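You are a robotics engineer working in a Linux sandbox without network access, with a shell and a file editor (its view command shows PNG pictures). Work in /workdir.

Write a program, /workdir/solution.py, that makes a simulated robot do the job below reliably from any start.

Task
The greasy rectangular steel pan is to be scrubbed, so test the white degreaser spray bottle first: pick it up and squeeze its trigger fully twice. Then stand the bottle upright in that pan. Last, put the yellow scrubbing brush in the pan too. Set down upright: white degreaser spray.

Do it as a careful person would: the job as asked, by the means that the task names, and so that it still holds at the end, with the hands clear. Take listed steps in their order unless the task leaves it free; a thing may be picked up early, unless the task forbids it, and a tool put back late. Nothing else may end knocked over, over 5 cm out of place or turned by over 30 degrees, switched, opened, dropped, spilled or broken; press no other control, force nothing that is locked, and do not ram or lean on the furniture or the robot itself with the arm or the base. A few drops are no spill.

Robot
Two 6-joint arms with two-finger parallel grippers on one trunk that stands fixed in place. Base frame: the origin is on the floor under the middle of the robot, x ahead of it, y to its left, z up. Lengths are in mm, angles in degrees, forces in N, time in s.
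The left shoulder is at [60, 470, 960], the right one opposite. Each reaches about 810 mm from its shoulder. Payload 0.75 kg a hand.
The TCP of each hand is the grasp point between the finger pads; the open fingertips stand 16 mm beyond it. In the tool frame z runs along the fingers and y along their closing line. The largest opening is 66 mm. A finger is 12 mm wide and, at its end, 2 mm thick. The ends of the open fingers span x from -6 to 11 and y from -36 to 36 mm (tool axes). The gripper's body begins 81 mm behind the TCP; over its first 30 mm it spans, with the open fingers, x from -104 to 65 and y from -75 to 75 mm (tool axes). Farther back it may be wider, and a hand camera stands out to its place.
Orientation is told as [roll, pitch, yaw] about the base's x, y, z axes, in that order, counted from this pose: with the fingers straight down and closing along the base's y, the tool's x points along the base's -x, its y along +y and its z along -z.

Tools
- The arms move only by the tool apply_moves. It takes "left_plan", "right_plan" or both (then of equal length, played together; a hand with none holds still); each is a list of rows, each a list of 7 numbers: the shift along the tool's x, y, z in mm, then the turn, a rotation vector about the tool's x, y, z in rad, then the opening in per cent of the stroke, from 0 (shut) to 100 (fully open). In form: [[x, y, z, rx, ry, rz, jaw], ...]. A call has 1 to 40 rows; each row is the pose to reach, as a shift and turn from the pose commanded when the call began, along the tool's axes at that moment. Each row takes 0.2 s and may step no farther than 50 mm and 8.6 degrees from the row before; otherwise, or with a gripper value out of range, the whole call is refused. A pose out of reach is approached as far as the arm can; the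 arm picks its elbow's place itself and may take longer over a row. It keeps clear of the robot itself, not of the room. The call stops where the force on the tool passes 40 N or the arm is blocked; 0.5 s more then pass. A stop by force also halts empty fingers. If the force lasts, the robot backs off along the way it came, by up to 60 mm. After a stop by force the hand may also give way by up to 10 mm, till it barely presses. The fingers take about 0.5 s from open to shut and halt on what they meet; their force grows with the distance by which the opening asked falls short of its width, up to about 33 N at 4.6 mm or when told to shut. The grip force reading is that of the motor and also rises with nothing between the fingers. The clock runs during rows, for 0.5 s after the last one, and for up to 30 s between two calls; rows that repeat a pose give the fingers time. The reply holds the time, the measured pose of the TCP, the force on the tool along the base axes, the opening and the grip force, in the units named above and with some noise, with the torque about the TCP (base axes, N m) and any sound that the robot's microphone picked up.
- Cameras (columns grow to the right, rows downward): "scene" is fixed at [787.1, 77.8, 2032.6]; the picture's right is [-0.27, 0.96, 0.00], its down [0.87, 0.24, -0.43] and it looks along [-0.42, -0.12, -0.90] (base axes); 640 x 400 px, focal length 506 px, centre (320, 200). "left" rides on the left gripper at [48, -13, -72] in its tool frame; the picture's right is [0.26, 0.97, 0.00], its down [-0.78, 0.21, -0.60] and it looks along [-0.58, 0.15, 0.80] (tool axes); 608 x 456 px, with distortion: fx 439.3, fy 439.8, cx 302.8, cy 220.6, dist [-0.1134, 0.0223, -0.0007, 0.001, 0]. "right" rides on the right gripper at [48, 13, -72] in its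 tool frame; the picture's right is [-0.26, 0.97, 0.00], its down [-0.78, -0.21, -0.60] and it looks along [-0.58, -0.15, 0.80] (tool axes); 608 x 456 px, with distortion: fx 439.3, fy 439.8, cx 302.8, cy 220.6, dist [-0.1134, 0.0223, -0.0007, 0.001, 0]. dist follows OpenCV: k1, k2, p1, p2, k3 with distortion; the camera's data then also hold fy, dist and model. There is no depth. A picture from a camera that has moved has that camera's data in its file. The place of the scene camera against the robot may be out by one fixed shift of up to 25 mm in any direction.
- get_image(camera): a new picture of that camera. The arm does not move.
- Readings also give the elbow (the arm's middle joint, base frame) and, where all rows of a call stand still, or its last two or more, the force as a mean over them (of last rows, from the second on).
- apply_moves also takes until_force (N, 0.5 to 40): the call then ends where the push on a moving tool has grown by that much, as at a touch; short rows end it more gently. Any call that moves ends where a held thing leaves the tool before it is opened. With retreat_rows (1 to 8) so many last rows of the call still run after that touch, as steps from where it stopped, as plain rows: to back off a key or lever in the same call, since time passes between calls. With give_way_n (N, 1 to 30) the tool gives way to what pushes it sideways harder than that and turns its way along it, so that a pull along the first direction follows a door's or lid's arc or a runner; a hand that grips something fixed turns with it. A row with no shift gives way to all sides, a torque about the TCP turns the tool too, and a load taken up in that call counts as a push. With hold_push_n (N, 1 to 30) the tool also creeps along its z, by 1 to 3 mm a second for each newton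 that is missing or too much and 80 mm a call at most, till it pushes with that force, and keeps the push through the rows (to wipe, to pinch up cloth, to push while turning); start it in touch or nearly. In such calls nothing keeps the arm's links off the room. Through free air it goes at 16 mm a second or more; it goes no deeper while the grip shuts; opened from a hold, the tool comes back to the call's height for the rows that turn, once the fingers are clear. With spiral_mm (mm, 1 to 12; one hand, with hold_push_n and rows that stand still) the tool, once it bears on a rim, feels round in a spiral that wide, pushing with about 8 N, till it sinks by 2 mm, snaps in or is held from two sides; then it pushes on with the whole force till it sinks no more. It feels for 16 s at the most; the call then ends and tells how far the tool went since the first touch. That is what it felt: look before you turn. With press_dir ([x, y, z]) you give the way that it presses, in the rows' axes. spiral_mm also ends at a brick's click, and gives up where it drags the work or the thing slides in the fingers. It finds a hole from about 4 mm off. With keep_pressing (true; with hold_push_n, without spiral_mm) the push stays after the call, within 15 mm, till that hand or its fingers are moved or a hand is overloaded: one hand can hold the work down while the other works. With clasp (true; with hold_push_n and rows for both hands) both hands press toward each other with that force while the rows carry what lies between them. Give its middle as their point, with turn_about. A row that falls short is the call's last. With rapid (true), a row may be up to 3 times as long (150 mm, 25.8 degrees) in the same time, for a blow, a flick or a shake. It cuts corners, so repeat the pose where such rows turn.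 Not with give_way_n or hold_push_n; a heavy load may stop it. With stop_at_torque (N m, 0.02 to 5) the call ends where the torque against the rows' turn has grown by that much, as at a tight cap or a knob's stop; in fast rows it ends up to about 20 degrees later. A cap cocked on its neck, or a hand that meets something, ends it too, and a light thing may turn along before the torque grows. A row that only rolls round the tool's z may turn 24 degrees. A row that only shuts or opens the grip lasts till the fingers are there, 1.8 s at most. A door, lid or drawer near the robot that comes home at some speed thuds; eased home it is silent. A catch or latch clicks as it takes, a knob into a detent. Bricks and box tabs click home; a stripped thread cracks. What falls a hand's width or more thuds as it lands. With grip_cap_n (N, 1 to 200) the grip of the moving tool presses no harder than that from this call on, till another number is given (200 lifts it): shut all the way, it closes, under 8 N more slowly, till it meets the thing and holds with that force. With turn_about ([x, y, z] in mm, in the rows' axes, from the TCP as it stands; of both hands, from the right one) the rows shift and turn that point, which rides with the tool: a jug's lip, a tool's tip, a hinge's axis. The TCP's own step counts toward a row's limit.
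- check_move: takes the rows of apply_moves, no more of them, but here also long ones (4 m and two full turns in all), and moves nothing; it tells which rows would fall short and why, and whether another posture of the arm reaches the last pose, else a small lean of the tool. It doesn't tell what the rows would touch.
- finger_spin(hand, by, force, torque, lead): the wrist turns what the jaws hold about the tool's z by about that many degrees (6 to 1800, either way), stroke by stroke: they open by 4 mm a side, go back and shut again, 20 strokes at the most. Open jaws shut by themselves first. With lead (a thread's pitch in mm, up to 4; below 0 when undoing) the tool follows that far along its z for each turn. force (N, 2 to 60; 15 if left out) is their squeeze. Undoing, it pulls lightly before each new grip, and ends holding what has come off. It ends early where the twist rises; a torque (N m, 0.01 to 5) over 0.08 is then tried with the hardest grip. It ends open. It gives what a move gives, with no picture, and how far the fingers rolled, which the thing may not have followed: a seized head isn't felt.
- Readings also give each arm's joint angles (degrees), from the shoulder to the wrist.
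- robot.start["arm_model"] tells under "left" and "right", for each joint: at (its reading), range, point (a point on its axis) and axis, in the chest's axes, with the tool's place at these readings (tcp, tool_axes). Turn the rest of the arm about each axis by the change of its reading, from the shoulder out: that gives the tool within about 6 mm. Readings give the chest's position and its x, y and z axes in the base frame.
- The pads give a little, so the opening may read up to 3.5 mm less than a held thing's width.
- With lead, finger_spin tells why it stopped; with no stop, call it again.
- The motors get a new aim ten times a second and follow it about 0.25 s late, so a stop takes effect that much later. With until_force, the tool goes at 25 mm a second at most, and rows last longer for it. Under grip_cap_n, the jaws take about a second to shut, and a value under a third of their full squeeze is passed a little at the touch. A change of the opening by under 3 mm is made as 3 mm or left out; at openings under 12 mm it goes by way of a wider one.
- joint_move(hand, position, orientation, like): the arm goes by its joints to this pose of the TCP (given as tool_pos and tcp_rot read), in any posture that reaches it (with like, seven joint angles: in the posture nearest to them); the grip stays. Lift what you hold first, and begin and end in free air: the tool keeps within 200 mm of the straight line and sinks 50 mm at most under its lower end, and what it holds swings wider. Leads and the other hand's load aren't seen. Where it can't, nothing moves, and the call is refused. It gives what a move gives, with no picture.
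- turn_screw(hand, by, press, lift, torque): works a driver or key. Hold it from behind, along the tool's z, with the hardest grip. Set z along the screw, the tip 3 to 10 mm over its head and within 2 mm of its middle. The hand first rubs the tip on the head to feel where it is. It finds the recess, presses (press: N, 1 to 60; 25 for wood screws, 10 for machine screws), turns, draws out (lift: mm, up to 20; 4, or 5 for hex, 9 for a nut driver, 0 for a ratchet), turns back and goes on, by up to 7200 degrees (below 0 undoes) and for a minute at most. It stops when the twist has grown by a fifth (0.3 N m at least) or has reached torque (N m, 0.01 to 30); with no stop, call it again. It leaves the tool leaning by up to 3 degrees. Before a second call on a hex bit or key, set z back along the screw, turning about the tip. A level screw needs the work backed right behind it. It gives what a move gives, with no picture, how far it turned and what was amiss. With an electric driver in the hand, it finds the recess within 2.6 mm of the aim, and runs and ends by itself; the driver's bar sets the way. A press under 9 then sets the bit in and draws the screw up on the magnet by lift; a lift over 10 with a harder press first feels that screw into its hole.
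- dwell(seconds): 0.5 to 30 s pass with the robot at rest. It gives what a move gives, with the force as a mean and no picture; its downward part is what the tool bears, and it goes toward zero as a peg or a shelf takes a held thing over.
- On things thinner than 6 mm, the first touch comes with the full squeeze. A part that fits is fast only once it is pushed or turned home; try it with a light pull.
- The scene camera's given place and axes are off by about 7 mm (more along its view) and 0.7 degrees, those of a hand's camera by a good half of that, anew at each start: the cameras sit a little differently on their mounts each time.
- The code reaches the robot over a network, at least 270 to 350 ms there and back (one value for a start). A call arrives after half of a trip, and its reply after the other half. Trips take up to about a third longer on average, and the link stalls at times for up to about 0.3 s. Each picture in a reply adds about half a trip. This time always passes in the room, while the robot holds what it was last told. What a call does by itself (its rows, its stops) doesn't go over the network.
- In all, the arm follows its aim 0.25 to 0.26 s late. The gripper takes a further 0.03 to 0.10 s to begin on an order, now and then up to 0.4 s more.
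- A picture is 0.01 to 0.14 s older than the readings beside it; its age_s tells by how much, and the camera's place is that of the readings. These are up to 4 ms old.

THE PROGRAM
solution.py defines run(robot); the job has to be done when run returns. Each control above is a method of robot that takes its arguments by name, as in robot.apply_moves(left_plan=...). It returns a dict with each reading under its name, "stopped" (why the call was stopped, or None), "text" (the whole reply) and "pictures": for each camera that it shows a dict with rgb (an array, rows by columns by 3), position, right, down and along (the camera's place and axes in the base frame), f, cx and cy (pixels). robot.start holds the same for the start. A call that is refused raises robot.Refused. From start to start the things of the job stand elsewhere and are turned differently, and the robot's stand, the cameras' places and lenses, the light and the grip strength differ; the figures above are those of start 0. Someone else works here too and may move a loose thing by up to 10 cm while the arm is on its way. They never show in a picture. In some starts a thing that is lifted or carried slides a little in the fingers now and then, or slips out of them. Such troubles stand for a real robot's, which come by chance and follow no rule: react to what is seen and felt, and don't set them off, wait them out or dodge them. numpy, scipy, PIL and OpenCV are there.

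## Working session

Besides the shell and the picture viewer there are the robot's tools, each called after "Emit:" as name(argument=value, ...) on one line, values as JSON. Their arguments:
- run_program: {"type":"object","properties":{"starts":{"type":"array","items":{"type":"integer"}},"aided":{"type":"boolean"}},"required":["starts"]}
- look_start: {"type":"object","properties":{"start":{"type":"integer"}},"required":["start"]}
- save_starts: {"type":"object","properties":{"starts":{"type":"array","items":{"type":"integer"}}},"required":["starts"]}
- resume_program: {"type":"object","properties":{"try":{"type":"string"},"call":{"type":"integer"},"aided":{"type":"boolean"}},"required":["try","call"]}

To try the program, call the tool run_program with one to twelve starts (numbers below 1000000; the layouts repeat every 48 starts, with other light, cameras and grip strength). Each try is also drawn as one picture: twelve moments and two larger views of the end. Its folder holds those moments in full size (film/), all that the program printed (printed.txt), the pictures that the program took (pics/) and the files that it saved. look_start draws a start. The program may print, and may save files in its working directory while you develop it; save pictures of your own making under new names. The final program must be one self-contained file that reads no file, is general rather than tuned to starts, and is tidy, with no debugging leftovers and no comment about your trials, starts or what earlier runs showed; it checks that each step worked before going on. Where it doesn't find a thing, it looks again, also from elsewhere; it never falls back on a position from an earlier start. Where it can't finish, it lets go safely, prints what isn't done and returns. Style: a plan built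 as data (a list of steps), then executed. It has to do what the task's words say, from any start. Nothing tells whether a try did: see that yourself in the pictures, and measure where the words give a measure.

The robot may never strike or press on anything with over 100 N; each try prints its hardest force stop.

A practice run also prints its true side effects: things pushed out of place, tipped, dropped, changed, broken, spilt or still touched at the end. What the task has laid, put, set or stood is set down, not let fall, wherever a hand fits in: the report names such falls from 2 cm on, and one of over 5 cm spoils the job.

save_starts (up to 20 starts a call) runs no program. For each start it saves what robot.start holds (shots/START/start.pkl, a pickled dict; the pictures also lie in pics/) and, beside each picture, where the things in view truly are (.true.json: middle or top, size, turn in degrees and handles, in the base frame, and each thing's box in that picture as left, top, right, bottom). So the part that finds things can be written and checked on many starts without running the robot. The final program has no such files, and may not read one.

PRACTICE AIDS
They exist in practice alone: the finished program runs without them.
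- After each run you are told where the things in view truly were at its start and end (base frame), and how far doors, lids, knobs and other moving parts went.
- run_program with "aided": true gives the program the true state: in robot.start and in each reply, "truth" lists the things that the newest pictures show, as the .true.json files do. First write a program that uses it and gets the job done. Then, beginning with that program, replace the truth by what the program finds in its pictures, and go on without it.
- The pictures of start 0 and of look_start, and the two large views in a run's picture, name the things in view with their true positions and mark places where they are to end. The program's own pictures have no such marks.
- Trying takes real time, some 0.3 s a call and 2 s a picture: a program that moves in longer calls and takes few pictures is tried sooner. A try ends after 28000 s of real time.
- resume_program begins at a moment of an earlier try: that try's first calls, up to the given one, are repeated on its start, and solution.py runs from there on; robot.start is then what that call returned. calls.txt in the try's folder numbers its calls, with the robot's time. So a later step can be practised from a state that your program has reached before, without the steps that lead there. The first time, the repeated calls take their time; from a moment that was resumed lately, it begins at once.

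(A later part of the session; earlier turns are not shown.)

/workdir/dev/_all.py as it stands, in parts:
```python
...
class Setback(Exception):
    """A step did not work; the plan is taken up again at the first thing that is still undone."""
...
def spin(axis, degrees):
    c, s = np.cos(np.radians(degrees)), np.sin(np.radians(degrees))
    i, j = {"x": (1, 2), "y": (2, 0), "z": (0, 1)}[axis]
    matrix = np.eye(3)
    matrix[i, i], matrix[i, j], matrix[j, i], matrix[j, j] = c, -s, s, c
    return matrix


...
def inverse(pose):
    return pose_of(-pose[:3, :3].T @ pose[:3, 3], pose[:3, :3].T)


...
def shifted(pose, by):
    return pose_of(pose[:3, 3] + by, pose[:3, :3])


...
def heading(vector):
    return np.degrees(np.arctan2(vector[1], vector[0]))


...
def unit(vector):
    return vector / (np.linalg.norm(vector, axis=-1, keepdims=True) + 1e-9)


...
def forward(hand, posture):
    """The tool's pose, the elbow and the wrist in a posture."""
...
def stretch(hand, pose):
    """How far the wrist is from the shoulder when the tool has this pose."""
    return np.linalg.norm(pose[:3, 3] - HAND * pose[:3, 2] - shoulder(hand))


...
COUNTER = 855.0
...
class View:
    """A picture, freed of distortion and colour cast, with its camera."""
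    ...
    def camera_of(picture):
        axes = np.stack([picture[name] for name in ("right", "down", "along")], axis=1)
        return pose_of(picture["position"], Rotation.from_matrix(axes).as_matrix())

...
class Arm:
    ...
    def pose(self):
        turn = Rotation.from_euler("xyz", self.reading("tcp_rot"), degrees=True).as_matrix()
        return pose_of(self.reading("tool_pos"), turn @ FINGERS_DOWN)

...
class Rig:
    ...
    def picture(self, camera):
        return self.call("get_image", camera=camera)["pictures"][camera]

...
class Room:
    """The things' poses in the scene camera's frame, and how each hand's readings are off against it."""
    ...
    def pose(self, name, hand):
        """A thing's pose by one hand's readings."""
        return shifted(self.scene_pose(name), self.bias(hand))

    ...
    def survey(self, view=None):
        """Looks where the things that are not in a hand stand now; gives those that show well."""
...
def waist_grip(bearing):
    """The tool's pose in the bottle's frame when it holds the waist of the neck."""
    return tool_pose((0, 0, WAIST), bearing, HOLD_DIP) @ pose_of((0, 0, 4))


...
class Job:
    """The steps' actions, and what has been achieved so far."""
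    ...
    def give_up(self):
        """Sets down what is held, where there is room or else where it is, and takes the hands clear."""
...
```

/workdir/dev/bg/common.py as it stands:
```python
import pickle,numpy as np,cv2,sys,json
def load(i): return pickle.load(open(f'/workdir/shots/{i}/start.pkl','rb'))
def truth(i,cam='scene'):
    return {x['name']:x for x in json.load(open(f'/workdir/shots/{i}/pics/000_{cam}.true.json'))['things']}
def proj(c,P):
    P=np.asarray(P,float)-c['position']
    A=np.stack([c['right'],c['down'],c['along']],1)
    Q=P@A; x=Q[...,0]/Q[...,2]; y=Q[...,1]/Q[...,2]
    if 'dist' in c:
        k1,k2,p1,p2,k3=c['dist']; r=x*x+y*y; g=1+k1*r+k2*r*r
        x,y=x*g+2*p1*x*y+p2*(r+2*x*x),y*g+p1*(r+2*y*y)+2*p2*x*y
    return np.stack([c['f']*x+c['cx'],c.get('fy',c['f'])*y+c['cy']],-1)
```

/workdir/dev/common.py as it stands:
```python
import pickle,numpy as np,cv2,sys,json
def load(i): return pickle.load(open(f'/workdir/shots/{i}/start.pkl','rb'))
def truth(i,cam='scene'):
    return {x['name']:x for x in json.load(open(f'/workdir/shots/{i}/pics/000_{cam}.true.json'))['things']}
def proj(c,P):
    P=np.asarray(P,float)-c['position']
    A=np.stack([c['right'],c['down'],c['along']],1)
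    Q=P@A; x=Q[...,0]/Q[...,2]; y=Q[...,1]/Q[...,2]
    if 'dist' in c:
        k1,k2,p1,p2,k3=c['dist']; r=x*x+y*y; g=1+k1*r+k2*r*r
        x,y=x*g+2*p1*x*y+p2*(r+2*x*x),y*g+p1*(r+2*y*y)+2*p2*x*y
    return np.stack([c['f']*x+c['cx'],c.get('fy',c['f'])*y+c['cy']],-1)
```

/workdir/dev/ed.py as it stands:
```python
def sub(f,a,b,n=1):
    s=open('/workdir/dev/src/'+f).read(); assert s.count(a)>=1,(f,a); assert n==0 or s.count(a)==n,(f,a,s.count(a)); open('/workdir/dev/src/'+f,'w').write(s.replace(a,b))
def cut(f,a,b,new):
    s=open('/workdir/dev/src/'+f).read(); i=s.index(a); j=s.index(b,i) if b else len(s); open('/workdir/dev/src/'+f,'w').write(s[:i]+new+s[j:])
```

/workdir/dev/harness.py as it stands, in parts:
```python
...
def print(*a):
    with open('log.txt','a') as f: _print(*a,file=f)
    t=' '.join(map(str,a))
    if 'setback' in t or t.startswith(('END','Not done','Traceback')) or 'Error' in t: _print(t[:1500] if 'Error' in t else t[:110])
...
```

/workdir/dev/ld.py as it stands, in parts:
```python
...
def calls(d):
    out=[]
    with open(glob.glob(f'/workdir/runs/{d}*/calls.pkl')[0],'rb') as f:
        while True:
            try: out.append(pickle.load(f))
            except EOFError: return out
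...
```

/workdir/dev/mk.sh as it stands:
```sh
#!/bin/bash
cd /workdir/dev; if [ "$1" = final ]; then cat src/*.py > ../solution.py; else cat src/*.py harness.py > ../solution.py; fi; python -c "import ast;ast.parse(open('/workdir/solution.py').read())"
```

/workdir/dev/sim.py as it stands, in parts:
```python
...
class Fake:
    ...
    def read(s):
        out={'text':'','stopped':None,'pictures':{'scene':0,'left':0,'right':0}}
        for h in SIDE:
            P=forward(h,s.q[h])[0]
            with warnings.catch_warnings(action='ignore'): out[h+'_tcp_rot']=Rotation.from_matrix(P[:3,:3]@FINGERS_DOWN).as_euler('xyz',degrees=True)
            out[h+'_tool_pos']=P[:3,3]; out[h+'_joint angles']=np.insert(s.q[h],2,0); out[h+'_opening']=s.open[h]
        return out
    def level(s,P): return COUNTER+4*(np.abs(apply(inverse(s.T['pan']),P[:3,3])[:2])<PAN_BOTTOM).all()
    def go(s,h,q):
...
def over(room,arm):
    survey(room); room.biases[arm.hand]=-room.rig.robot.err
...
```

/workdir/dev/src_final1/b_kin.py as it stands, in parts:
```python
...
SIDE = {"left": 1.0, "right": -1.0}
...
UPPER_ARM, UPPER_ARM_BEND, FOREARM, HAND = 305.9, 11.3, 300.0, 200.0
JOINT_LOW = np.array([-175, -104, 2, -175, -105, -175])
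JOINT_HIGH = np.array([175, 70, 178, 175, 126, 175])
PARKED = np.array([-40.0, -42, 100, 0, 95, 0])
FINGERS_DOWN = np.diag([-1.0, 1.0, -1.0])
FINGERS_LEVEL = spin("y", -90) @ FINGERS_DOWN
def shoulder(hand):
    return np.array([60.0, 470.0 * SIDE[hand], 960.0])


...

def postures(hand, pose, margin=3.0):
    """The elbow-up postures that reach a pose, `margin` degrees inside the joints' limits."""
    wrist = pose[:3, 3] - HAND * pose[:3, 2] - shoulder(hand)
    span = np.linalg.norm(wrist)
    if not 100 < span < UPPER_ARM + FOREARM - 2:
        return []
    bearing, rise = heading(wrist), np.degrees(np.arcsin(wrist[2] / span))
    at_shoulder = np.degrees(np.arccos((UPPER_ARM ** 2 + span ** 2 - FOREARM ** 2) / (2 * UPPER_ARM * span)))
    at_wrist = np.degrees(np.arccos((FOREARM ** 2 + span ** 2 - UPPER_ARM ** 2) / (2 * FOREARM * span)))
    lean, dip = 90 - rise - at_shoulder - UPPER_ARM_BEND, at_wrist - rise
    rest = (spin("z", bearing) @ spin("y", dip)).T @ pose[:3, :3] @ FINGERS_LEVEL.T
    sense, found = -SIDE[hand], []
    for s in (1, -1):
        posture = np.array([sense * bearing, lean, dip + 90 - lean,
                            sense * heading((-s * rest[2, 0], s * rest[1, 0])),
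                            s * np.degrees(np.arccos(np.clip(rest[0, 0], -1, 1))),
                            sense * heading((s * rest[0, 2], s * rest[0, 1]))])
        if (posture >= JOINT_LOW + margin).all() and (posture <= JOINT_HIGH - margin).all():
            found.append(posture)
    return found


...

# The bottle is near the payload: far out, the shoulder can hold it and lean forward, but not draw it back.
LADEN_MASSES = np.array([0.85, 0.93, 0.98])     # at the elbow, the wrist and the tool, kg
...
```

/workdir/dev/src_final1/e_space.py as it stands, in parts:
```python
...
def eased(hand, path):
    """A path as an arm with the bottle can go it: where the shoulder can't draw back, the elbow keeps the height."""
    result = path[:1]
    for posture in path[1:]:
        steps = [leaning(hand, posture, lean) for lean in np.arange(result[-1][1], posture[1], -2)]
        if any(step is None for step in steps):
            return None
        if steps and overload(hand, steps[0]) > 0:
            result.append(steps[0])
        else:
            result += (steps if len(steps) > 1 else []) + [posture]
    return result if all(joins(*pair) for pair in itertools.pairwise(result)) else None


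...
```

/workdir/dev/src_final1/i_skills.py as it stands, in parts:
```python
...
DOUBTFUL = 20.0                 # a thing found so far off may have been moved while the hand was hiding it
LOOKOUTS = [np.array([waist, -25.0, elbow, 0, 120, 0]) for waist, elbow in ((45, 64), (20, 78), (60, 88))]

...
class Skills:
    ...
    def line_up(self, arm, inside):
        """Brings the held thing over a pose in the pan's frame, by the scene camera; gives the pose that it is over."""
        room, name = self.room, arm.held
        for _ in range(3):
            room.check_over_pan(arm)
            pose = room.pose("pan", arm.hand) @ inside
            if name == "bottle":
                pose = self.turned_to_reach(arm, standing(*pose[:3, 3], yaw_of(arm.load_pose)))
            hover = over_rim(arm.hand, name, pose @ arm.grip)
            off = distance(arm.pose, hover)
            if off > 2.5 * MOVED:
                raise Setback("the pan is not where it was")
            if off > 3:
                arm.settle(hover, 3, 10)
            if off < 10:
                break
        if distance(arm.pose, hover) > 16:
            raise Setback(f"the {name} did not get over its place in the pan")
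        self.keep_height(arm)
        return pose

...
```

```bash
cd /workdir/dev; cat > /tmp/c.py <<'E'
import pickle,sys
sys.path.insert(0,'/workdir/dev')
from ld import *
np.set_printoptions(suppress=True,precision=1,linewidth=200)
f=open(f'/workdir/runs/{sys.argv[1]}/calls.pkl','rb'); a,b=int(sys.argv[2]),int(sys.argv[3]); h=sys.argv[4]
while True:
    try: n,name,k,rep,st=pickle.load(f)
    except EOFError: break
    if a<=n<=b and name!='get_image':
        q=np.delete(rep[f'{h}_joint angles'],2)
        P=forward(h,q)[0]
        print(n,name,len(k.get(f'{h}_plan',[])),rep[f'{h}_tool_pos'],q,'span',round(stretch(h,P)),'F',rep[f'{h}_wrist_force'],'lead',st[h][1],rep['stopped'] and rep['stopped'][:60])
E
python /tmp/c.py 057_start9006 84 125 right
```

```text
86 apply_moves 25 [463.5, 34.9, 1354.3] [ 43.6  30.2  29.5  47.8  36.2 -39.3] span 598 F [2.8, 4.2, -14.6] lead [-0.1 -2.2 -1.1  0.  -0.2  0.2] None
87 apply_moves 40 [420.0, 144.5, 1198.9] [  59.2   32.9   55.5  135.5    2.5 -135.1] span 561 F [0.6, -1.3, -2.6] lead [ 0.1 -0.9 -0.2  0.2 -0.8 -0.2] None
88 apply_moves 40 [410.7, 154.2, 1172.9] [  60.3   33.9   58.5  167.5    5.3 -166.4] span 555 F [18.6, -6.8, 3.3] lead [ 0.1 -0.9 -0.2  0.2 -0.8 -0.2] stopped in row 40 (right hand): the force on the tool passed
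92 apply_moves 5 [411.3, 154.5, 1179.1] [  60.3   34.1   57.5  166.9    5.1 -165.8] span 557 F [13.6, -7.8, -10.9] lead [ 0.1 -2.5 -1.2 -0.2  0.3  0.2] None
93 apply_moves 40 [412.6, 146.5, 1228.8] [  60.5   32.9   51.   145.3   -1.6 -144.3] span 570 F [6.4, -6.1, -9.4] lead [-0.1 -2.5 -1.2 -0.2 -0.3  0.2] None
94 apply_moves 3 [413.6, 149.1, 1230.0] [  60.4   33.9   47.8  177.1   -5.2 -176. ] span 575 F [3.8, 1.8, -14.4] lead [-0.1 -2.5 -1.2 -0.2 -0.3  0.2] None
95 apply_moves 7 [405.2, 142.2, 1277.5] [  60.9   34.1   38.4  176.   -14.2 -174.9] span 589 F [-11.1, -21.7, -21.4] lead [ 0.1 -0.9 -1.2 -0.2 -0.3  0.2] None
96 apply_moves 16 [472.4, 105.1, 1262.1] [  56.    34.    43.6  136.8   -8.6 -137.4] span 582 F [4.2, 15.5, -4.6] lead [-0.1 -2.5 -0.2 -0.3 -0.7  0.2] None
97 apply_moves 25 [484.2, 105.8, 1210.3] [ 55.   34.   53.4  53.8  -6.2 -53.6] span 565 F [11.3, 9.4, -7.6] lead [-0.1 -2.5 -0.2 -0.3  0.6  0.2] None
98 apply_moves 5 [486.9, 106.1, 1199.4] [ 55.   34.5  54.6  47.6  -7.7 -47.9] span 563 F [2.7, 0.9, -0.1] lead [ 0.1 -1.  -0.2 -0.3 -0.6  0.2] None
99 apply_moves 5 [485.6, 109.9, 1198.2] [ 55.3  35.1  53.2  57.4  -6.8 -57.8] span 566 F [-16.2, -11.2, 0.5] lead [ 0.1 -1.  -1.2  0.1 -0.1 -0.2] None
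102 apply_moves 10 [478.1, 123.4, 1198.4] [ 56.9  37.2  49.4  76.5  -7.6 -76.9] span 573 F [-9.3, -14.2, 3.0] lead [ 0.1 -1.  -1.2  0.1 -0.4 -0.2] None
105 apply_moves 14 [477.3, 125.4, 1178.1] [ 56.9  37.3  53.1  52.3  -8.8 -52.6] span 566 F [8.7, 8.3, -5.5] lead [ 0.1 -2.6 -0.2 -0.3 -0.6  0.2] None
106 apply_moves 9 [477.5, 123.1, 1158.6] [ 57.   37.2  57.3  38.1 -12.7 -38. ] span 558 F [3.1, 0.6, -0.2] lead [ 0.1 -1.3 -0.2 -0.3 -0.7  0.2] None
107 apply_moves 7 [478.6, 125.2, 1132.7] [ 57.   38.4  59.7  31.2 -15.  -30.9] span 553 F [2.2, 2.4, 1.0] lead [-0.  -1.  -0.2 -0.3 -0.7  0.2] None
108 apply_moves 7 [479.5, 123.1, 1109.8] [ 56.8  39.1  63.1  24.4 -18.8 -24. ] span 545 F [1.4, 3.0, 1.6] lead [-0.1 -1.  -0.2 -0.3 -0.8  0.2] None
109 apply_moves 7 [479.5, 124.8, 1085.2] [ 56.8  40.8  64.9  19.5 -21.9 -19. ] span 541 F [2.8, 3.9, 0.8] lead [ 0.  -1.  -0.1 -0.3 -0.8  0.2] None
110 apply_moves 4 [478.5, 124.0, 1079.9] [ 56.8  40.9  65.8  18.3 -23.1 -17.6] span 539 F [3.4, 4.1, 0.9] lead [ 0.1 -1.  -0.1 -0.3 -0.8  0.2] None
111 apply_moves 4 [479.2, 123.9, 1075.9] [ 56.9  41.3  65.9  19.4 -23.6 -18.3] span 538 F [1.4, 1.9, 0.3] lead [ 0.1 -1.  -0.1  0.1 -0.8 -0.2] None
112 apply_moves 4 [476.5, 125.1, 1069.2] [ 57.2  41.8  66.6  18.8 -25.1 -18. ] span 537 F [2.0, 3.4, 0.7] lead [ 0.1 -1.  -0.1 -0.3 -0.8  0.2] None
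113 apply_moves 5 [478.8, 123.7, 1065.4] [ 56.9  42.   66.8  17.9 -25.5 -16.8] span 536 F [1.7, 3.7, 0.9] lead [-0.1 -1.  -0.1 -0.3 -0.8  0.2] None
114 apply_moves 4 [478.1, 124.0, 1065.6] [ 56.9  42.1  66.9  17.2 -25.7 -16.3] span 536 F [-9.4, -11.2, 1.8] lead [-0.1 -1.  -0.1 -0.3 -0.8  0.2] None
115 apply_moves 4 [478.8, 123.9, 1065.6] [ 56.9  42.1  66.8  17.9 -25.9 -16.8] span 536 F [-5.4, -10.0, 4.2] lead [-0.  -1.  -0.1  0.1 -0.8 -0.2] None
116 apply_moves 4 [478.4, 124.2, 1065.6] [ 56.9  42.2  66.8  17.4 -26.1 -16.5] span 536 F [-0.2, 0.4, 6.5] lead [-0.  -0.6  0.1  0.2 -0.5 -0.2] None
117 apply_moves 2 [478.8, 123.8, 1061.5] [ 56.8  42.4  67.   17.  -26.2 -16.5] span 536 F [1.4, 4.4, 5.0] lead [-0.  -0.6  0.1  0.2 -0.5 -0.2] None
118 apply_moves 3 [480.2, 122.6, 1059.7] [ 56.8  42.4  67.1  18.4 -26.1 -17.5] span 535 F [-1.4, -4.2, 4.0] lead [-0.  -0.6  0.1  0.2 -0.5 -0.2] None
119 apply_moves 19 [391.1, 24.8, 1060.6] [ 59.4  20.  106.9  14.1 -43.6 -11.9] span 407 F [11.2, 14.6, -4.6] lead [ 0.1 -2.3  0.1  0.  -0.5  0.2] None
120 joint_move 0 [525.7, -155.0, 1115.4] [ 34.6   4.7 105.1   9.7  -9.2  -7.9] span 414 F [1.2, -0.4, -9.6] lead [-0.1 -2.2 -0.9 -0.2 -0.   0.2] None
121 joint_move 0 [529.8, -377.7, 1159.0] [  9.8 -10.7 103.3   7.3  25.4  -6.1] span 421 F [1.2, 0.8, -10.0] lead [-0.1 -1.8 -0.9 -0.2 -0.   0.2] None
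122 joint_move 0 [401.2, -551.7, 1190.5] [-15.2 -26.4 101.6   3.6  60.1  -3.1] span 427 F [3.9, -0.1, -5.2] lead [-0.1 -1.3 -0.9 -0.2  0.   0.2] None
123 joint_move 0 [204.7, -592.8, 1203.9] [-40.5 -41.9 100.    0.2  94.7  -0.4] span 433 F [3.0, -0.8, -8.7] lead [-0.1 -0.7 -0.8 -0.2  0.1  0.2] None
125 joint_move 0 [339.5, -567.5, 1108.6] [-29.8 -21.  104.5  16.   83.4 -48.8] span 416 F [-1.3, -1.0, 7.8] lead [ 0.1  0.   0.1  0.3 -0.3 -0.2] None
```

```bash
cat > /workdir/solution.py <<'E'
def run(robot):
    s=robot.start
    print([s[k] for k in ('right_tool_pos','right_tcp_rot','right_joint angles','right_wrist_force')],[v for k,v in s.items() if 'reach' in k])
E
```

```text
(no output)
```

Emit:
resume_program(try="055_start9006", call=91)

```text
start 9006: the program ran to its end; ended at 262 s after 0 calls; force stops 0; side effects: degreaser is still touched; picture: runs/058_start9006/film.png
truly, at the start (base frame, mm): white degreaser spray middle [597.0, -184.0, 1010.0], turned -33.0 degrees; degreaser trigger middle [568.0, -166.0, 1120.0], turned to -0.0 degrees (shut 0.0, open 22.0); gastro pan top [428.0, 98.0, 859.0], turned 82.0 degrees; scrubbing brush middle [451.0, -401.0, 897.0], turned 68.0 degrees; steam pan middle [428.0, 98.0, 905.0], turned 82.0 degrees; sponge middle [700.0, 505.0, 871.0]
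truly, at the end (base frame, mm): white degreaser spray middle [384.0, 143.0, 1142.0], turned 12.0 degrees; degreaser trigger middle [354.0, 141.0, 1253.0], turned to -0.0 degrees (shut 0.0, open 22.0); gastro pan top [428.0, 98.0, 859.0], turned 82.0 degrees; scrubbing brush middle [451.0, -401.0, 897.0], turned 68.0 degrees; steam pan middle [428.0, 98.0, 905.0], turned 82.0 degrees
truly, parts that move: degreaser trigger turns from 0 (shut) to 22 (open) degrees: -0 at the start, -0 to 22 on the way, -0 at the end; dish soap pump slides from 0 (shut) to 20 (open) mm: -0 at the start, -0 to -0 on the way, -0 at the end; utensil drawer slides from 0 (shut) to 400 (open) mm: 0 at the start, 0 to 0 on the way, 0 at the end
[[412.1, 155.0, 1197.1], [178.0, -85.1, -117.9], [60.8, 34.3, 0.0, 54.6, 11.3, -3.7, -11.2], [-3.5, 1.4, -13.7]] []
```

Emit:
resume_program(try="055_start9006", call=95)

```text
start 9006: the program ran to its end; ended at 275 s after 0 calls; force stops 1, the hardest at 40 N; side effects: degreaser is still touched; degreaser does not stay where it was left; picture: runs/059_start9006/film.png
truly, at the start (base frame, mm): white degreaser spray middle [597.0, -184.0, 1010.0], turned -33.0 degrees; degreaser trigger middle [568.0, -166.0, 1120.0], turned to -0.0 degrees (shut 0.0, open 22.0); gastro pan top [428.0, 98.0, 859.0], turned 82.0 degrees; scrubbing brush middle [451.0, -401.0, 897.0], turned 68.0 degrees; steam pan middle [428.0, 98.0, 905.0], turned 82.0 degrees; sponge middle [700.0, 505.0, 871.0]
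truly, at the end (base frame, mm): white degreaser spray middle [384.0, 178.0, 1147.0], turned 15.0 degrees; degreaser trigger middle [357.0, 176.0, 1259.0], turned to -0.0 degrees (shut 0.0, open 22.0); gastro pan top [428.0, 98.0, 859.0], turned 82.0 degrees; scrubbing brush middle [451.0, -401.0, 897.0], turned 68.0 degrees; steam pan middle [428.0, 98.0, 905.0], turned 82.0 degrees
truly, parts that move: degreaser trigger turns from 0 (shut) to 22 (open) degrees: -0 at the start, -0 to -0 on the way, -0 at the end
[[418.7, 188.1, 1201.4], [162.3, -85.3, -101.3], [61.6, 45.6, 0.0, 33.0, -5.5, 7.0, 6.8], [2.7, 8.2, -0.6]] []
```

Emit:
resume_program(try="055_start9006", call=96)

```text
start 9006: the program ran to its end; ended at 280 s after 0 calls; force stops 2, the hardest at 40 N; side effects: degreaser is still touched; degreaser does not stay where it was left; picture: runs/060_start9006/film.png
truly, at the start (base frame, mm): white degreaser spray middle [597.0, -184.0, 1010.0], turned -33.0 degrees; degreaser trigger middle [568.0, -166.0, 1120.0], turned to -0.0 degrees (shut 0.0, open 22.0); gastro pan top [428.0, 98.0, 859.0], turned 82.0 degrees; scrubbing brush middle [451.0, -401.0, 897.0], turned 68.0 degrees; steam pan middle [428.0, 98.0, 905.0], turned 82.0 degrees; sponge middle [700.0, 505.0, 871.0]
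truly, at the end (base frame, mm): white degreaser spray middle [385.0, 184.0, 1141.0], turned 15.0 degrees; degreaser trigger middle [358.0, 182.0, 1253.0], turned to -0.0 degrees (shut 0.0, open 22.0); gastro pan top [428.0, 98.0, 859.0], turned 82.0 degrees; scrubbing brush middle [451.0, -401.0, 897.0], turned 68.0 degrees; steam pan middle [428.0, 98.0, 905.0], turned 82.0 degrees
truly, parts that move: degreaser trigger turns from 0 (shut) to 22 (open) degrees: -0 at the start, -0 to -0 on the way, -0 at the end
[[418.9, 194.3, 1195.4], [158.0, -86.0, -96.9], [61.8, 48.1, 0.0, 29.0, -4.5, 9.2, 5.9], [-6.0, -12.5, -9.1]] []
```

Emit:
resume_program(try="055_start9006", call=97)

```text
start 9006: the program ran to its end; ended at 284 s after 0 calls; force stops 2, the hardest at 40 N; side effects: degreaser is still touched; degreaser does not stay where it was left; picture: runs/061_start9006/film.png
truly, at the start (base frame, mm): white degreaser spray middle [597.0, -184.0, 1010.0], turned -33.0 degrees; degreaser trigger middle [568.0, -166.0, 1120.0], turned to -0.0 degrees (shut 0.0, open 22.0); gastro pan top [428.0, 98.0, 859.0], turned 82.0 degrees; scrubbing brush middle [451.0, -401.0, 897.0], turned 68.0 degrees; steam pan middle [428.0, 98.0, 905.0], turned 82.0 degrees; sponge middle [700.0, 505.0, 871.0]
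truly, at the end (base frame, mm): white degreaser spray middle [384.0, 185.0, 1132.0], turned 15.0 degrees; degreaser trigger middle [358.0, 186.0, 1244.0], turned to -0.0 degrees (shut 0.0, open 22.0); gastro pan top [428.0, 98.0, 859.0], turned 82.0 degrees; scrubbing brush middle [451.0, -401.0, 897.0], turned 68.0 degrees; steam pan middle [428.0, 98.0, 905.0], turned 82.0 degrees
truly, parts that move: degreaser trigger turns from 0 (shut) to 22 (open) degrees: -0 at the start, -0 to -0 on the way, -0 at the end
[[416.8, 197.9, 1185.3], [153.1, -87.3, -91.0], [61.8, 48.5, 0.0, 29.3, 1.5, 9.8, -0.3], [2.7, 4.6, -1.1]] []
```

```bash
cd /workdir/dev; cat ld.py | head -20; cat > /tmp/s.py <<'E'
import pickle,sys,glob,os
sys.path.insert(0,'/workdir/dev')
from ld import *
np.set_printoptions(suppress=True,precision=1,linewidth=200)
out=[]
for d in sorted(glob.glob('/workdir/runs/0[45]*_start*')):
    if not os.path.exists(d+'/calls.pkl') or int(os.path.basename(d)[:3])<48: continue
    f=open(d+'/calls.pkl','rb'); seq=[]
    while True:
        try: n,name,k,rep,st=pickle.load(f)
        except EOFError: break
        for h in st:
            if st[h][0]=='bottle' and f'{h}_joint angles' in rep and name!='get_image':
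                q=np.delete(rep[f'{h}_joint angles'],2); P=forward(h,q)[0]
                seq.append((stretch(h,P),n,h,q,P[:3,3]))
    if seq:
        m=max(seq,key=lambda s:s[0]); out.append((m[0],os.path.basename(d),*m[1:]))
out.sort(key=lambda o:-o[0])
print(len(out)); 
for o in out[:28]: print(round(o[0]),*o[1:])
print(np.percentile([o[0] for o in out],[25,50,75,90]))
E
python /tmp/s.py
```

```text
import glob,pickle,os
src=''.join(open(f).read() for f in sorted(glob.glob('/workdir/dev/src/*.py')))
open(f'/workdir/dev/_all.{os.getpid()}','w').write(src); os.replace(f'/workdir/dev/_all.{os.getpid()}','/workdir/dev/_all.py')
from _all import *
from common import load,truth
def rec(d,k): return pickle.load(open(glob.glob(f'/workdir/runs/{d}*/rec{k:02d}_*.pkl')[0],'rb'))
def true_pose(t):
    n=t['name']
    if 'degreaser' in n:
        P=standing(*t['centre'][:2],t['centre'][2]-155,t['yaw']+180); return P@pose_of((-6.5,0,0))
    return standing(*t['centre'][:2],t['foot_top_z'][0],t['yaw'])
def draw(view,items,S=1):
    im=np.clip(view.rgb[:,:,::-1],0,255); im=(im*(0.7+0.3*view.open[...,None])).astype(np.uint8)
    im=cv2.resize(im,None,fx=S,fy=S,interpolation=cv2.INTER_CUBIC)
    for parts,pose in items:
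        _,px,_=view.outline(parts,pose,250)
        for u,v in px:
            if abs(u)<3000 and abs(v)<3000: cv2.circle(im,(int((u+.5)*S),int((v+.5)*S)),1 if S>1 else 1,(0,0,255),-1)
    return im

40
601 054_start8130 95 right [  52.3   49.3   26.2  150.5   -5.4 -147.1] [ 528.3  120.8 1219.3]
598 057_start9006 86 right [ 43.6  30.2  29.5  47.8  36.2 -39.3] [ 463.9   35.5 1353.4]
593 053_start8096 30 right [ 11.6  34.8  34.8 -79.  -94.9 106.1] [ 483.4 -183.4 1306.4]
586 054_start8142 94 right [ 52.2  31.5  40.8  54.1  22.2 -50.4] [ 430.6  107.6 1289.7]
585 053_start8082 166 left [ 59.5  42.7  41.7  81.1 -93.6 -98.4] [ 499.2  113.  1198.6]
582 053_start8092 29 right [ 21.7  31.6  43.4 -84.  -77.3 105.5] [ 485.5  -91.8 1292.8]
575 053_start8076 90 right [50.  37.6 48.2  0.7 -4.5  3.7] [ 527.7   87.1 1213.3]
572 054_start8157 34 right [ 40.6  32.6  50.  -88.4 -69.4  91. ] [ 377.6   48.7 1233.3]
571 051_start8016 80 right [ 46.6  37.4  50.2 -73.3 -11.7  73.4] [ 529.7   83.3 1194.3]
569 048_start8016 79 right [ 46.7  36.3  51.5 -73.1 -11.8  73. ] [ 525.9   81.4 1197.2]
567 051_start8023 29 right [  24.    23.4   52.5 -101.8  -22.1  107.7] [ 622.5 -138.9 1314.8]
567 053_start8071 29 right [  23.6   23.2   52.7 -102.6  -23.   108.2] [ 622.3 -141.1 1313.5]
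560 051_start8032 92 right [ 57.1  33.1  56.3 -71.4 -24.3  76.5] [ 372.6  156.8 1209.9]
559 051_start8033 122 right [ 55.   33.6  56.6  66.9 -14.  -65.4] [ 503.7   86.1 1193.9]
559 051_start7018 88 right [ 61.9  32.9  56.9  73.3 -22.7 -78.1] [ 453.8  110.6 1203.2]
558 053_start8069 32 right [ 81.5  36.2  57.3  81.8 -82.1 -82.9] [ 335.8   49.1 1174.9]
558 054_start8125 149 right [ 51.5  32.2  57.4  54.4 -16.5 -53.9] [ 533.2   50.7 1218.4]
557 054_start8147 131 right [ 44.8  32.2  57.6  39.5  -7.1 -39.2] [ 574.1   18.4 1202.7]
557 053_start8085 186 right [ 39.7  32.   57.8 -51.8 -15.8  52.6] [ 572.9   11.4 1218. ]
555 053_start8080 91 right [ 54.5  31.8  58.4 -68.3 -26.8  73.5] [ 391.1  138.5 1215. ]
554 051_start8030 79 right [ 72.6  32.4  59.   66.3 -24.8 -66.6] [ 340.7  168.9 1203.1]
551 051_start8029 135 right [ 52.9  31.4  60.6  61.2 -26.  -62.3] [ 536.5   32.7 1210.3]
550 053_start8097 85 right [ 71.   31.1  60.8  64.5 -23.2 -70.4] [ 352.2  160.2 1203.8]
548 051_start8026 95 right [ 62.1  30.2  61.7  69.  -23.6 -73.3] [ 447.4  101.9 1201.8]
548 053_start8075 91 right [ 62.3  30.5  61.7  62.8 -24.9 -64.5] [ 445.4  102.9 1208. ]
547 054_start8120 92 right [ 68.2  29.6  62.3  71.5 -38.  -73. ] [ 413.1   98.4 1215.1]
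545 051_start8027 84 right [ 64.3  28.9  63.2  66.  -26.5 -67.9] [ 427.2  105.1 1212.4]
543 054_start8122 90 right [ 53.9  28.8  64.1 -32.  -11.2  28.6] [ 452.4  103.1 1201.8]
[539.7 554.8 567.6 584.8]
```

```bash
cd /workdir/dev; cat sim.py; grep -n "PAN_BOTTOM *=\|PAN_MOUTH *=\|BOTTLE_RADIUS *=\|PAN_HEIGHT" src/c_shapes.py
```

```text
"""offline logic test: sim.py "range(48)" [jitter]"""
import ld,_all as A,sys,time,io,contextlib,traceback
from ld import *
np.set_printoptions(suppress=True,precision=0,linewidth=200)
A.SAG[:]=0; A.STICK[:]=0; A.STICK_BY_WEIGHT[:]=0
class Fake:
    class Refused(Exception): pass
    def __init__(s,seed,jit):
        s.rng=rng=np.random.default_rng(seed); st=load(seed%48); T=truth(seed%48)
        s.T={n:true_pose(T[k]) for n,k in(('pan','steam pan'),('bottle','white degreaser spray'),('brush','scrubbing brush'))}
        s.err=np.append(rng.normal(0,14,2),0)*(jit>0)
        back=apply(s.T['pan'],rounded_rectangle(PAN_OUTSIDE,30,0))[:,0].max()
        s.pot=([((0,0,0),(0,0,100),122)],pose_of((max(back,540)+180,s.T['pan'][1,3]-70,COUNTER)))
        s.q={h:np.delete(st[h+'_joint angles'],2).astype(float) for h in SIDE}; s.cmd={h:forward(h,s.q[h])[0] for h in SIDE}
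        s.open={h:66. for h in SIDE}; s.held={h:None for h in SIDE}; s.notes=[]; s.far=0; s.sing=0; s.gap=(99,''); s.t=0; s.pulls=0; s.jit=jit
        s.mover=rng.choice(['bottle','brush','pan',None,None,None]) if jit else None; s.slide=jit and rng.random()<0.2
        s.pivot=int(rng.choice([-22,-22,-22,22,0])) if jit else 0
        s.start={**s.read(),'pictures':{'scene':0,'left':0,'right':0}}
    def read(s):
        out={'text':'','stopped':None,'pictures':{'scene':0,'left':0,'right':0}}
        for h in SIDE:
            P=forward(h,s.q[h])[0]
            with warnings.catch_warnings(action='ignore'): out[h+'_tcp_rot']=Rotation.from_matrix(P[:3,:3]@FINGERS_DOWN).as_euler('xyz',degrees=True)
            out[h+'_tool_pos']=P[:3,3]; out[h+'_joint angles']=np.insert(s.q[h],2,0); out[h+'_opening']=s.open[h]
        return out
    def level(s,P): return COUNTER+4*(np.abs(apply(inverse(s.T['pan']),P[:3,3])[:2])<PAN_BOTTOM).all()
    def go(s,h,q):
        s.q[h]=q; P=forward(h,q)[0]; s.far=max(s.far,round(stretch(h,P))*bool(s.held[h] and s.held[h][0]=='bottle')); s.farb=max(getattr(s,'farb',0),round(stretch(h,P))*bool(s.held[h] and s.held[h][0]=='brush')); s.sing+=bool(s.held[h] and abs(q[4])<4); cloud=cloud_of(GRIPPER_SOLID+finger_solid(s.open[h])); name=None
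        if s.held[h]:
            name,g=s.held[h]; s.T[name]=P@inverse(g); cloud=np.concatenate([cloud,apply(inverse(g),CLOUD[name])])
        for n in ('pan','bottle','brush','pot','arm'):
            if n==name: continue
            if n in('bottle','brush','arm') and np.linalg.norm(s.T['bottle' if n=='arm' else n][:3,3]+(0,0,50 if n=='brush' else 230)-P[:3,3])<(75 if n=='brush' else 70) and not name: continue
            sol=[s.pot] if n=='pot' else arm_solids(OTHER[h],s.q[OTHER[h]],s.open[OTHER[h]]) if n=='arm' else [(SOLID[n],s.T[n])]
            s.gap=min(s.gap,(round(Obstacles(sol).arm_gap(h,q,cloud)),n+':'+h[0]+':'+str(name)))
    def apply_moves(s,**k):
        (key,rows),=k.items(); h=key[:-5]; base=s.cmd[h]
        for r in rows:
            s.t+=.2; s.cmd[h]=P=base@pose_of(r[:3],turn_matrix(r[3:6]))
            if s.held[h]:
                name,g=s.held[h]; L=P@inverse(g); P=shifted(P,max(0,s.level(L)-L[2,3])*UP)
            q=min(postures(h,P,0),key=lambda p:np.abs(p-s.q[h]).sum(),default=None)
            if q is None: s.notes.append('UNREACH')
            else:
                if np.abs(q-s.q[h]).max()>90: s.notes.append('JUMP')
                s.go(h,q)
            o=r[6]*.66; tcp=forward(h,s.q[h])[0]
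            if o>5:
                if s.held[h]:
                    name=s.held[h][0]; L=s.T[name]
                    if L[2,3]-s.level(L)>3: s.notes.append('DROP')
                    s.T[name]=standing(*L[:2,3],s.level(L),yaw_of(L)); s.held[h]=None
                s.open[h]=o
            elif not s.held[h] and s.open[h]>5 and s.open[h]!=50:
                s.open[h]=0
                if s.held[OTHER[h]]: s.open[h]=50; s.pulls+=1
                else:
                    for n,z,w in(('bottle',WAIST,32),('brush',70,23)):
                        if np.linalg.norm(apply(s.T[n],(0,0,z))-tcp[:3,3])<15: s.held[h]=(n,inverse(s.T[n])@tcp); s.open[h]=w; s.notes.append(h[0]+n[:2])
        return s.read()
    def joint_move(s,hand,position,orientation,like):
        P=pose_of(position,Rotation.from_euler('xyz',orientation,degrees=True).as_matrix()@FINGERS_DOWN); like=np.delete(like,2)
        for q in joint_path(s.q[hand],like)[1:]: s.go(hand,q)
        s.cmd[hand]=P; s.t+=2
        m=s.mover
        if m and s.t>12 and not any(s.held.values()) and s.level(s.T['bottle'])==COUNTER and (m!='brush' or s.rng.random()<.3):
            for _ in range(50):
                a=s.rng.uniform(0,6.3); N=shifted(s.T[m]@standing(0,0,0,s.rng.uniform(-20,20)),s.rng.uniform(40,100)*np.array([np.cos(a),np.sin(a),0]))
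                cl=CLOUD.get(m,cloud_of(PAN_SOLID)); O=Obstacles([(SOLID[n],s.T[n]) for n in SOLID if n!=m]+[s.pot]+[x for h in SIDE for x in arm_solids(h,s.q[h],66)])
                if O.gap(cl,N)>35 and apply(N,cl)[:,0].min()>240 and N[0,3]<700: s.T[m]=N; s.mover=None; s.notes.append('moved '+m); break
        return s.read()
    def get_image(s,camera): return s.read()
def survey(room,view=None):
    survey0(room); return [n for n in SOLID if n!="brush"]
def survey0(room):
    f=room.rig.robot
    for n in SOLID:
        if not room.rig.holding(n): room.poses[n]=shifted(f.T[n],f.err)
def over(room,arm):
    survey(room); room.biases[arm.hand]=-room.rig.robot.err
def sight(room,arm,name,expected,slack,all_round):
    f=room.rig.robot; P=f.T[name]
    if distance(P,expected)>slack+25: return None
    return turned(shifted(P,f.rng.normal(0,.7,3)),turn_matrix(f.rng.normal(0,.015,3)),apply(P,LOOK[name].middle))
def slide(arm):
    f=arm.rig.robot
    if f.slide and f.T['bottle'][2,3]>900 and f.rng.random()<.3:
        f.slide=False; f.notes.append('slide'); arm.grip=shifted(arm.grip,40*UP); f.held[arm.hand]=('bottle',shifted(f.held[arm.hand][1],40*UP)); return 40.
    return 0.
def pivot(arm):
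    f=arm.rig.robot
    if f.pivot and f.T['brush'][2,3]>900 and f.rng.random()<.5:
        a=f.pivot; f.pivot=0; f.notes.append(f'pivot{a}'); D=pose_of(axes=spin('y',-a))
        arm.grip=shifted(arm.grip,4*UP)@D; f.held[arm.hand]=('brush',shifted(f.held[arm.hand][1],4*UP)@D); return True
    return False
def cal(arm,p): arm.mount=np.eye(4)
Room.survey=survey; Room.overview=lambda *a:None; Room.check_over_pan=over; Room.sight=sight; Arm.calibrate=cal; Arm.look=lambda a,**k:None; Skills.measure_slide=staticmethod(slide); Skills.measure_pivot=staticmethod(pivot); A.trigger_pull=lambda v,p,s:(22,0.0)
if __name__=='__main__':
  for seed in eval(sys.argv[1]):
    f=Fake(seed,len(sys.argv)>2); out=io.StringIO(); t0=time.time()
    with contextlib.redirect_stdout(out):
        try: run(f)
        except Exception: print('setback',traceback.format_exc()[-900:])
    for c in (Planner,Choices):
        for m in vars(c).values():
            if hasattr(m,'cache_clear'): m.cache_clear()
    L=out.getvalue().split('\n'); ok=f.pulls==2 and f.level(f.T['bottle'])>COUNTER and f.level(f.T['brush'])>COUNTER and not any(f.held.values())
    sb=[l.split('setback')[1][2:] for l in L if 'setback' in l]
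    if 'Traceback' in out.getvalue(): print(out.getvalue()[-900:])
    print(seed,'OK ' if ok else 'FAIL',f'{time.time()-t0:.0f}s',f.gap,f.far,f.farb,'sing',f.sing,*[n for k,n in enumerate(f.notes) if not k or f.notes[k-1]!=n or n[0] in 'lr'],'|',*dict((x,0) for x in [f'{s}*{sb.count(s)};' for s in sb]),flush=True)
8:PAN_HEIGHT, PAN_FLOOR = 100.0, 4.0
9:PAN_OUTSIDE, PAN_MOUTH, PAN_BOTTOM = np.array([[162.5, 132.5], [147.5, 117.5], [135.0, 105.0]])
90:PAN = Look([rounded_rectangle(PAN_MOUTH, 22, PAN_HEIGHT)], "brown", 0.0, (0, 0, PAN_HEIGHT),
91:           [(x, y, PAN_HEIGHT) for x in (-100, -35, 35, 100) for y in (-70, 0, 70)])
```

```bash
cd /workdir/dev; python - <<'E'
from ed import *
cut('b_kin.py','def postures(hand, pose, margin=3.0):','# The bottle is near the payload','''def wrist_postures(hand, arm_joints, axes, margin=3.0):
    """The postures with these waist, shoulder and elbow angles that give the tool these axes, within the limits."""
    sense, found = -SIDE[hand], []
    forearm = spin("z", sense * arm_joints[0]) @ spin("y", arm_joints[1] + arm_joints[2] - 90)
    rest = forearm.T @ axes @ FINGERS_LEVEL.T
    for s in (1, -1):
        posture = np.array([*arm_joints, sense * heading((-s * rest[2, 0], s * rest[1, 0])),
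                            s * np.degrees(np.arccos(np.clip(rest[0, 0], -1, 1))),
                            sense * heading((s * rest[0, 2], s * rest[0, 1]))])
        if (posture >= JOINT_LOW + margin).all() and (posture <= JOINT_HIGH - margin).all():
            found.append(posture)
    return found


def postures(hand, pose, margin=3.0):
    """The elbow-up postures that reach a pose, `margin` degrees inside the joints' limits."""
    wrist = pose[:3, 3] - HAND * pose[:3, 2] - shoulder(hand)
    span = np.linalg.norm(wrist)
    if not 100 < span < UPPER_ARM + FOREARM - 2:
        return []
    rise = np.degrees(np.arcsin(wrist[2] / span))
    at_shoulder = np.degrees(np.arccos((UPPER_ARM ** 2 + span ** 2 - FOREARM ** 2) / (2 * UPPER_ARM * span)))
    at_wrist = np.degrees(np.arccos((FOREARM ** 2 + span ** 2 - UPPER_ARM ** 2) / (2 * FOREARM * span)))
    lean, dip = 90 - rise - at_shoulder - UPPER_ARM_BEND, at_wrist - rise
    return wrist_postures(hand, (-SIDE[hand] * heading(wrist), lean, dip + 90 - lean), pose[:3, :3], margin)


def nearest(candidates, like):
    return min(candidates, key=lambda p: np.abs(p - like).sum(), default=None)


def nearest_posture(hand, pose, like):
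    return nearest(postures(hand, pose), like)


def posture_with(hand, arm_joints, axes, like):
    return nearest(wrist_postures(hand, arm_joints, axes), like)


def leaning(hand, posture, lean, least_elbow=LEAST_ELBOW):
    """The posture with another shoulder angle but the tool's height and axes kept, or None."""
    tool, _, wrist = forward(hand, posture)
    drop = shoulder(hand)[2] + UPPER_ARM * np.cos(np.radians(lean + UPPER_ARM_BEND)) - wrist[2]
    elbow = np.degrees(np.arcsin(np.clip(drop / FOREARM, -1, 1))) + 90 - lean
    return posture_with(hand, (posture[0], lean, elbow), tool[:3, :3], posture) if elbow > least_elbow else None


''')
sub('b_kin.py','PARKED = np.array(','LEAST_ELBOW = 28.0      # an arm with the bottle is never made straighter than this\nPARKED = np.array(')
sub('e_space.py','''    result = path[:1]
    for posture in path[1:]:
        steps = [leaning(hand, posture, lean) for lean in np.arange(result[-1][1], posture[1], -2)]
        if any(step is None for step in steps):''','''    result, least_elbow = path[:1], min(LEAST_ELBOW, path[0][2] - 1)
    for posture in path[1:]:
        steps = [leaning(hand, posture, lean, least_elbow) for lean in np.arange(result[-1][1], posture[1], -2)]
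        if posture[2] < least_elbow or any(step is None for step in steps):''')
sub('i_skills.py','''                raise Setback("the pan is not where it was")
''','''                raise Setback("the pan is not where it was")
            if name == "bottle" and stretch(arm.hand, hover) > max(FAR_OUT, stretch(arm.hand, arm.goal) + 16):
                raise Setback("the bottle's place in the pan is farther out than it seemed")
''')
sub('i_skills.py','LOOKOUTS = [','FAR_OUT = 582.0                 # no correction takes the wrist of an arm with the bottle farther from its shoulder\nLOOKOUTS = [')
E
python lint.py | grep -v shadows; sed -n 1,14p src/b_kin.py; grep -n "nearest\b" src/*.py
```

```text
unused in anywhere {'pose'}
once []
long [] lines 2309
# ---------------------------------------------------------------- arm kinematics
# A posture is the six moving joints: waist, shoulder, elbow, forearm roll, wrist bend, hand roll.

SIDE = {"left": 1.0, "right": -1.0}
OTHER = {"left": "right", "right": "left"}
UPPER_ARM, UPPER_ARM_BEND, FOREARM, HAND = 305.9, 11.3, 300.0, 200.0
JOINT_LOW = np.array([-175, -104, 2, -175, -105, -175])
JOINT_HIGH = np.array([175, 70, 178, 175, 126, 175])
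LEAST_ELBOW = 28.0      # an arm with the bottle is never made straighter than this
PARKED = np.array([-40.0, -42, 100, 0, 95, 0])
FINGERS_DOWN = np.diag([-1.0, 1.0, -1.0])
FINGERS_LEVEL = spin("y", -90) @ FINGERS_DOWN


src/b_kin.py:68:def nearest(candidates, like):
src/b_kin.py:73:    return nearest(postures(hand, pose), like)
src/b_kin.py:77:    return nearest(wrist_postures(hand, arm_joints, axes), like)
src/d_vision.py:187:        """Draws the pose onto the nearest edges. slack: expected error along and about x, y, z."""
src/e_space.py:71:        """For each point, how far it is from the nearest box; below zero inside one."""
```

```bash
cd /workdir/dev; nproc; cat > sim_far.py <<'E'
"""pan shifts outward by 38 mm at the first look with the bottle over it"""
import sim,sys
from sim import *
def over2(room,arm):
    f=room.rig.robot
    if arm.held=='bottle' and not getattr(f,'shoved',0):
        f.shoved=1; f.T['pan']=shifted(f.T['pan'],38*unit((arm.pose[:3,3]-shoulder(arm.hand))*(1,1,0)))
        if len(sys.argv)>2:
            q=arm.posture; q2=posture_with(arm.hand,(q[0],55,15.3),arm.pose[:3,:3],q)
            f.T['pan']=shifted(f.T['pan'],(forward(arm.hand,q2)[0]-arm.pose)[:3,3]*(1,1,0)-20*unit((arm.pose[:3,3]-shoulder(arm.hand))*(1,1,0)))
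            f.go(arm.hand,q2); f.cmd[arm.hand]=forward(arm.hand,q2)[0]; room.rig.readings.update(f.read())
            sim.over(room,arm); raise Setback('fell short')
    sim.over(room,arm)
Room.check_over_pan=over2
for seed in eval(sys.argv[1]):
    f=Fake(seed,False); out=io.StringIO(); t0=time.time()
    with contextlib.redirect_stdout(out):
        try: run(f)
        except Exception: print('setback',traceback.format_exc()[-900:])
    for c in (Planner,Choices):
        for m in vars(c).values():
            if hasattr(m,'cache_clear'): m.cache_clear()
    L=out.getvalue().split('\n'); ok=f.pulls==2 and f.level(f.T['bottle'])>COUNTER and f.level(f.T['brush'])>COUNTER and not any(f.held.values())
    sb=[l.split('setback')[1][2:42] for l in L if 'setback' in l]
    print(seed,'OK ' if ok else 'FAIL','held',[h[0] for h in f.held.values() if h],f'{time.time()-t0:.0f}s',f.gap,f.far,*[n for k,n in enumerate(f.notes) if not k or f.notes[k-1]!=n or n[0] in 'lr'],'|',*dict((x,0) for x in [f'{s}*{sb.count(s)};' for s in sb]),flush=True)
E
export OMP_NUM_THREADS=1 OPENBLAS_NUM_THREADS=1; (python sim_far.py "range(0,48,4)" > /tmp/f1.txt 2>&1 &  python sim_far.py "range(2,48,4)" > /tmp/f2.txt 2>&1 & python sim_far.py "[30,18,4,8]" 1 > /tmp/f3.txt 2>&1 & wait); cat /tmp/f1.txt /tmp/f2.txt; echo; cat /tmp/f3.txt
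```

```text
2
0 OK  held [] 40s (-3, 'pan:l:None') 560 rbo rbr lbr | the bottle's place in the pan is farther*1;
4 OK  held [] 30s (8, 'bottle:l:None') 561 rbo rbr lbr |
8 OK  held [] 25s (9, 'bottle:l:None') 563 rbo rbr lbr |
12 OK  held [] 61s (6, 'pan:l:None') 567 rbo rbo rbo rbr lbr | the bottle's place in the pan is farther*1;
16 OK  held [] 27s (6, 'pan:r:None') 576 rbo rbr |
20 OK  held [] 28s (7, 'bottle:l:None') 558 rbo rbr lbr | the bottle's place in the pan is farther*1;
24 OK  held [] 31s (9, 'bottle:l:None') 543 rbo rbr lbr | the bottle's place in the pan is farther*1;
28 OK  held [] 57s (-16, 'bottle:r:None') 538 rbo rbo lbo rbr lbr | the bottle's place in the pan is farther*1;
32 OK  held [] 44s (9, 'bottle:r:None') 570 rbo rbo lbo rbr lbr |
36 OK  held [] 21s (7, 'pan:l:None') 555 rbo rbo rbr lbr |
40 OK  held [] 14s (7, 'bottle:l:None') 571 rbo rbr |
44 OK  held [] 25s (8, 'bottle:l:None') 566 rbo rbo rbr lbr |
2 OK  held [] 31s (7, 'bottle:r:None') 493 lbo rbr lbr |
6 OK  held [] 18s (7, 'bottle:l:None') 566 rbo rbr |
10 OK  held [] 32s (9, 'bottle:l:None') 574 rbo rbr lbr |
14 OK  held [] 22s (8, 'bottle:l:None') 577 rbo rbr |
18 OK  held [] 30s (9, 'bottle:l:None') 524 rbo rbr lbr |
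22 OK  held [] 21s (8, 'bottle:l:None') 523 rbo rbr |
26 OK  held [] 30s (8, 'bottle:l:None') 559 rbo rbr lbr | the bottle's place in the pan is farther*1;
30 OK  held [] 51s (8, 'bottle:l:None') 564 rbo rbr lbr | the bottle's place in the pan is farther*1;
34 OK  held [] 30s (8, 'bottle:l:None') 559 rbo rbr lbr |
38 OK  held [] 32s (7, 'bottle:l:None') 568 rbo rbr lbr |
42 OK  held [] 23s (8, 'bottle:l:None') 541 rbo rbr |
46 OK  held [] 20s (7, 'pan:r:None') 575 rbo rbr |

30 FAIL held ['bottle'] 95s (8, 'bottle:l:None') 606 rbo UNREACH | fell short*1; there is no free place on the counter fo*15; a pose is out of the right arm's reach*1;
18 FAIL held ['bottle'] 84s (9, 'bottle:l:None') 606 rbo UNREACH | fell short*1; there is no free place on the counter fo*15; a pose is out of the right arm's reach*1;
4 FAIL held ['bottle'] 81s (8, 'bottle:l:None') 606 rbo UNREACH | fell short*1; there is no free place on the counter fo*15; a pose is out of the right arm's reach*1;
8 FAIL held ['bottle'] 75s (9, 'bottle:l:None') 606 rbo UNREACH | fell short*1; there is no free place on the counter fo*15; a pose is out of the right arm's reach*1;
```

```bash
cd /workdir/dev; ./mk.sh final; cat >> ../solution.py <<'E'

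def run(robot):
    job=Job(robot); rig=job.rig
    for h,a in rig.arms.items():
        p=rig.picture(h); a.mount=inverse(a.pose)@View.camera_of(p)
    arm=rig.arms['right']; arm.jaw=0.0; arm.held='bottle'
    arm.grip=arm.fresh=waist_grip(int(heading(arm.pose[:3,2])-192))
    job.room.biases['right']=np.array([0.,10,-10])
    job.room.survey(); job.squeezes=2; job.begun=True
    print(arm.posture.round(1), {k:v[:3,3].round() for k,v in job.room.poses.items()})
    job.give_up()
    print(arm.held, arm.posture.round(1))
E
```

```text
(no output)
```

Emit:
resume_program(try="055_start9006", call=99, aided=true)

```text
start 9006: the program ran to its end; ended at 335 s after 6 calls; force stops 0; side effects: degreaser is still touched; degreaser trigger is still touched; degreaser does not stay where it was left; picture: runs/062_start9006/film.png
truly, at the start (base frame, mm): white degreaser spray middle [597.0, -184.0, 1010.0], turned -33.0 degrees; degreaser trigger middle [568.0, -166.0, 1120.0], turned to -0.0 degrees (shut 0.0, open 22.0); gastro pan top [428.0, 98.0, 859.0], turned 82.0 degrees; scrubbing brush middle [451.0, -401.0, 897.0], turned 68.0 degrees; steam pan middle [428.0, 98.0, 905.0], turned 82.0 degrees; sponge middle [700.0, 505.0, 871.0]
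truly, at the end (base frame, mm): white degreaser spray middle [398.0, 204.0, 1087.0], turned 14.0 degrees; degreaser trigger middle [367.0, 200.0, 1198.0], turned to -0.0 degrees (shut 0.0, open 22.0); gastro pan top [428.0, 98.0, 859.0], turned 82.0 degrees; scrubbing brush middle [451.0, -401.0, 897.0], turned 68.0 degrees; steam pan middle [428.0, 98.0, 905.0], turned 82.0 degrees
truly, parts that move: degreaser trigger turns from 0 (shut) to 22 (open) degrees: -0 at the start, -0 to -0 on the way, -0 at the end
[61.6 55.7 15.2 -5.1 21.8  5.3] {'pan': array([456.,  98., 855.]), 'brush': array([ 484., -397.,  855.])}
  setback: there is no free place on the counter for the bottle
  setback: there is no free place on the counter for the bottle
  setback: there is no free place on the counter for the bottle
  setback: a pose is out of the right arm's reach
bottle [ 61.9  53.7  28.9 -37.1   4.2  37.2]
```

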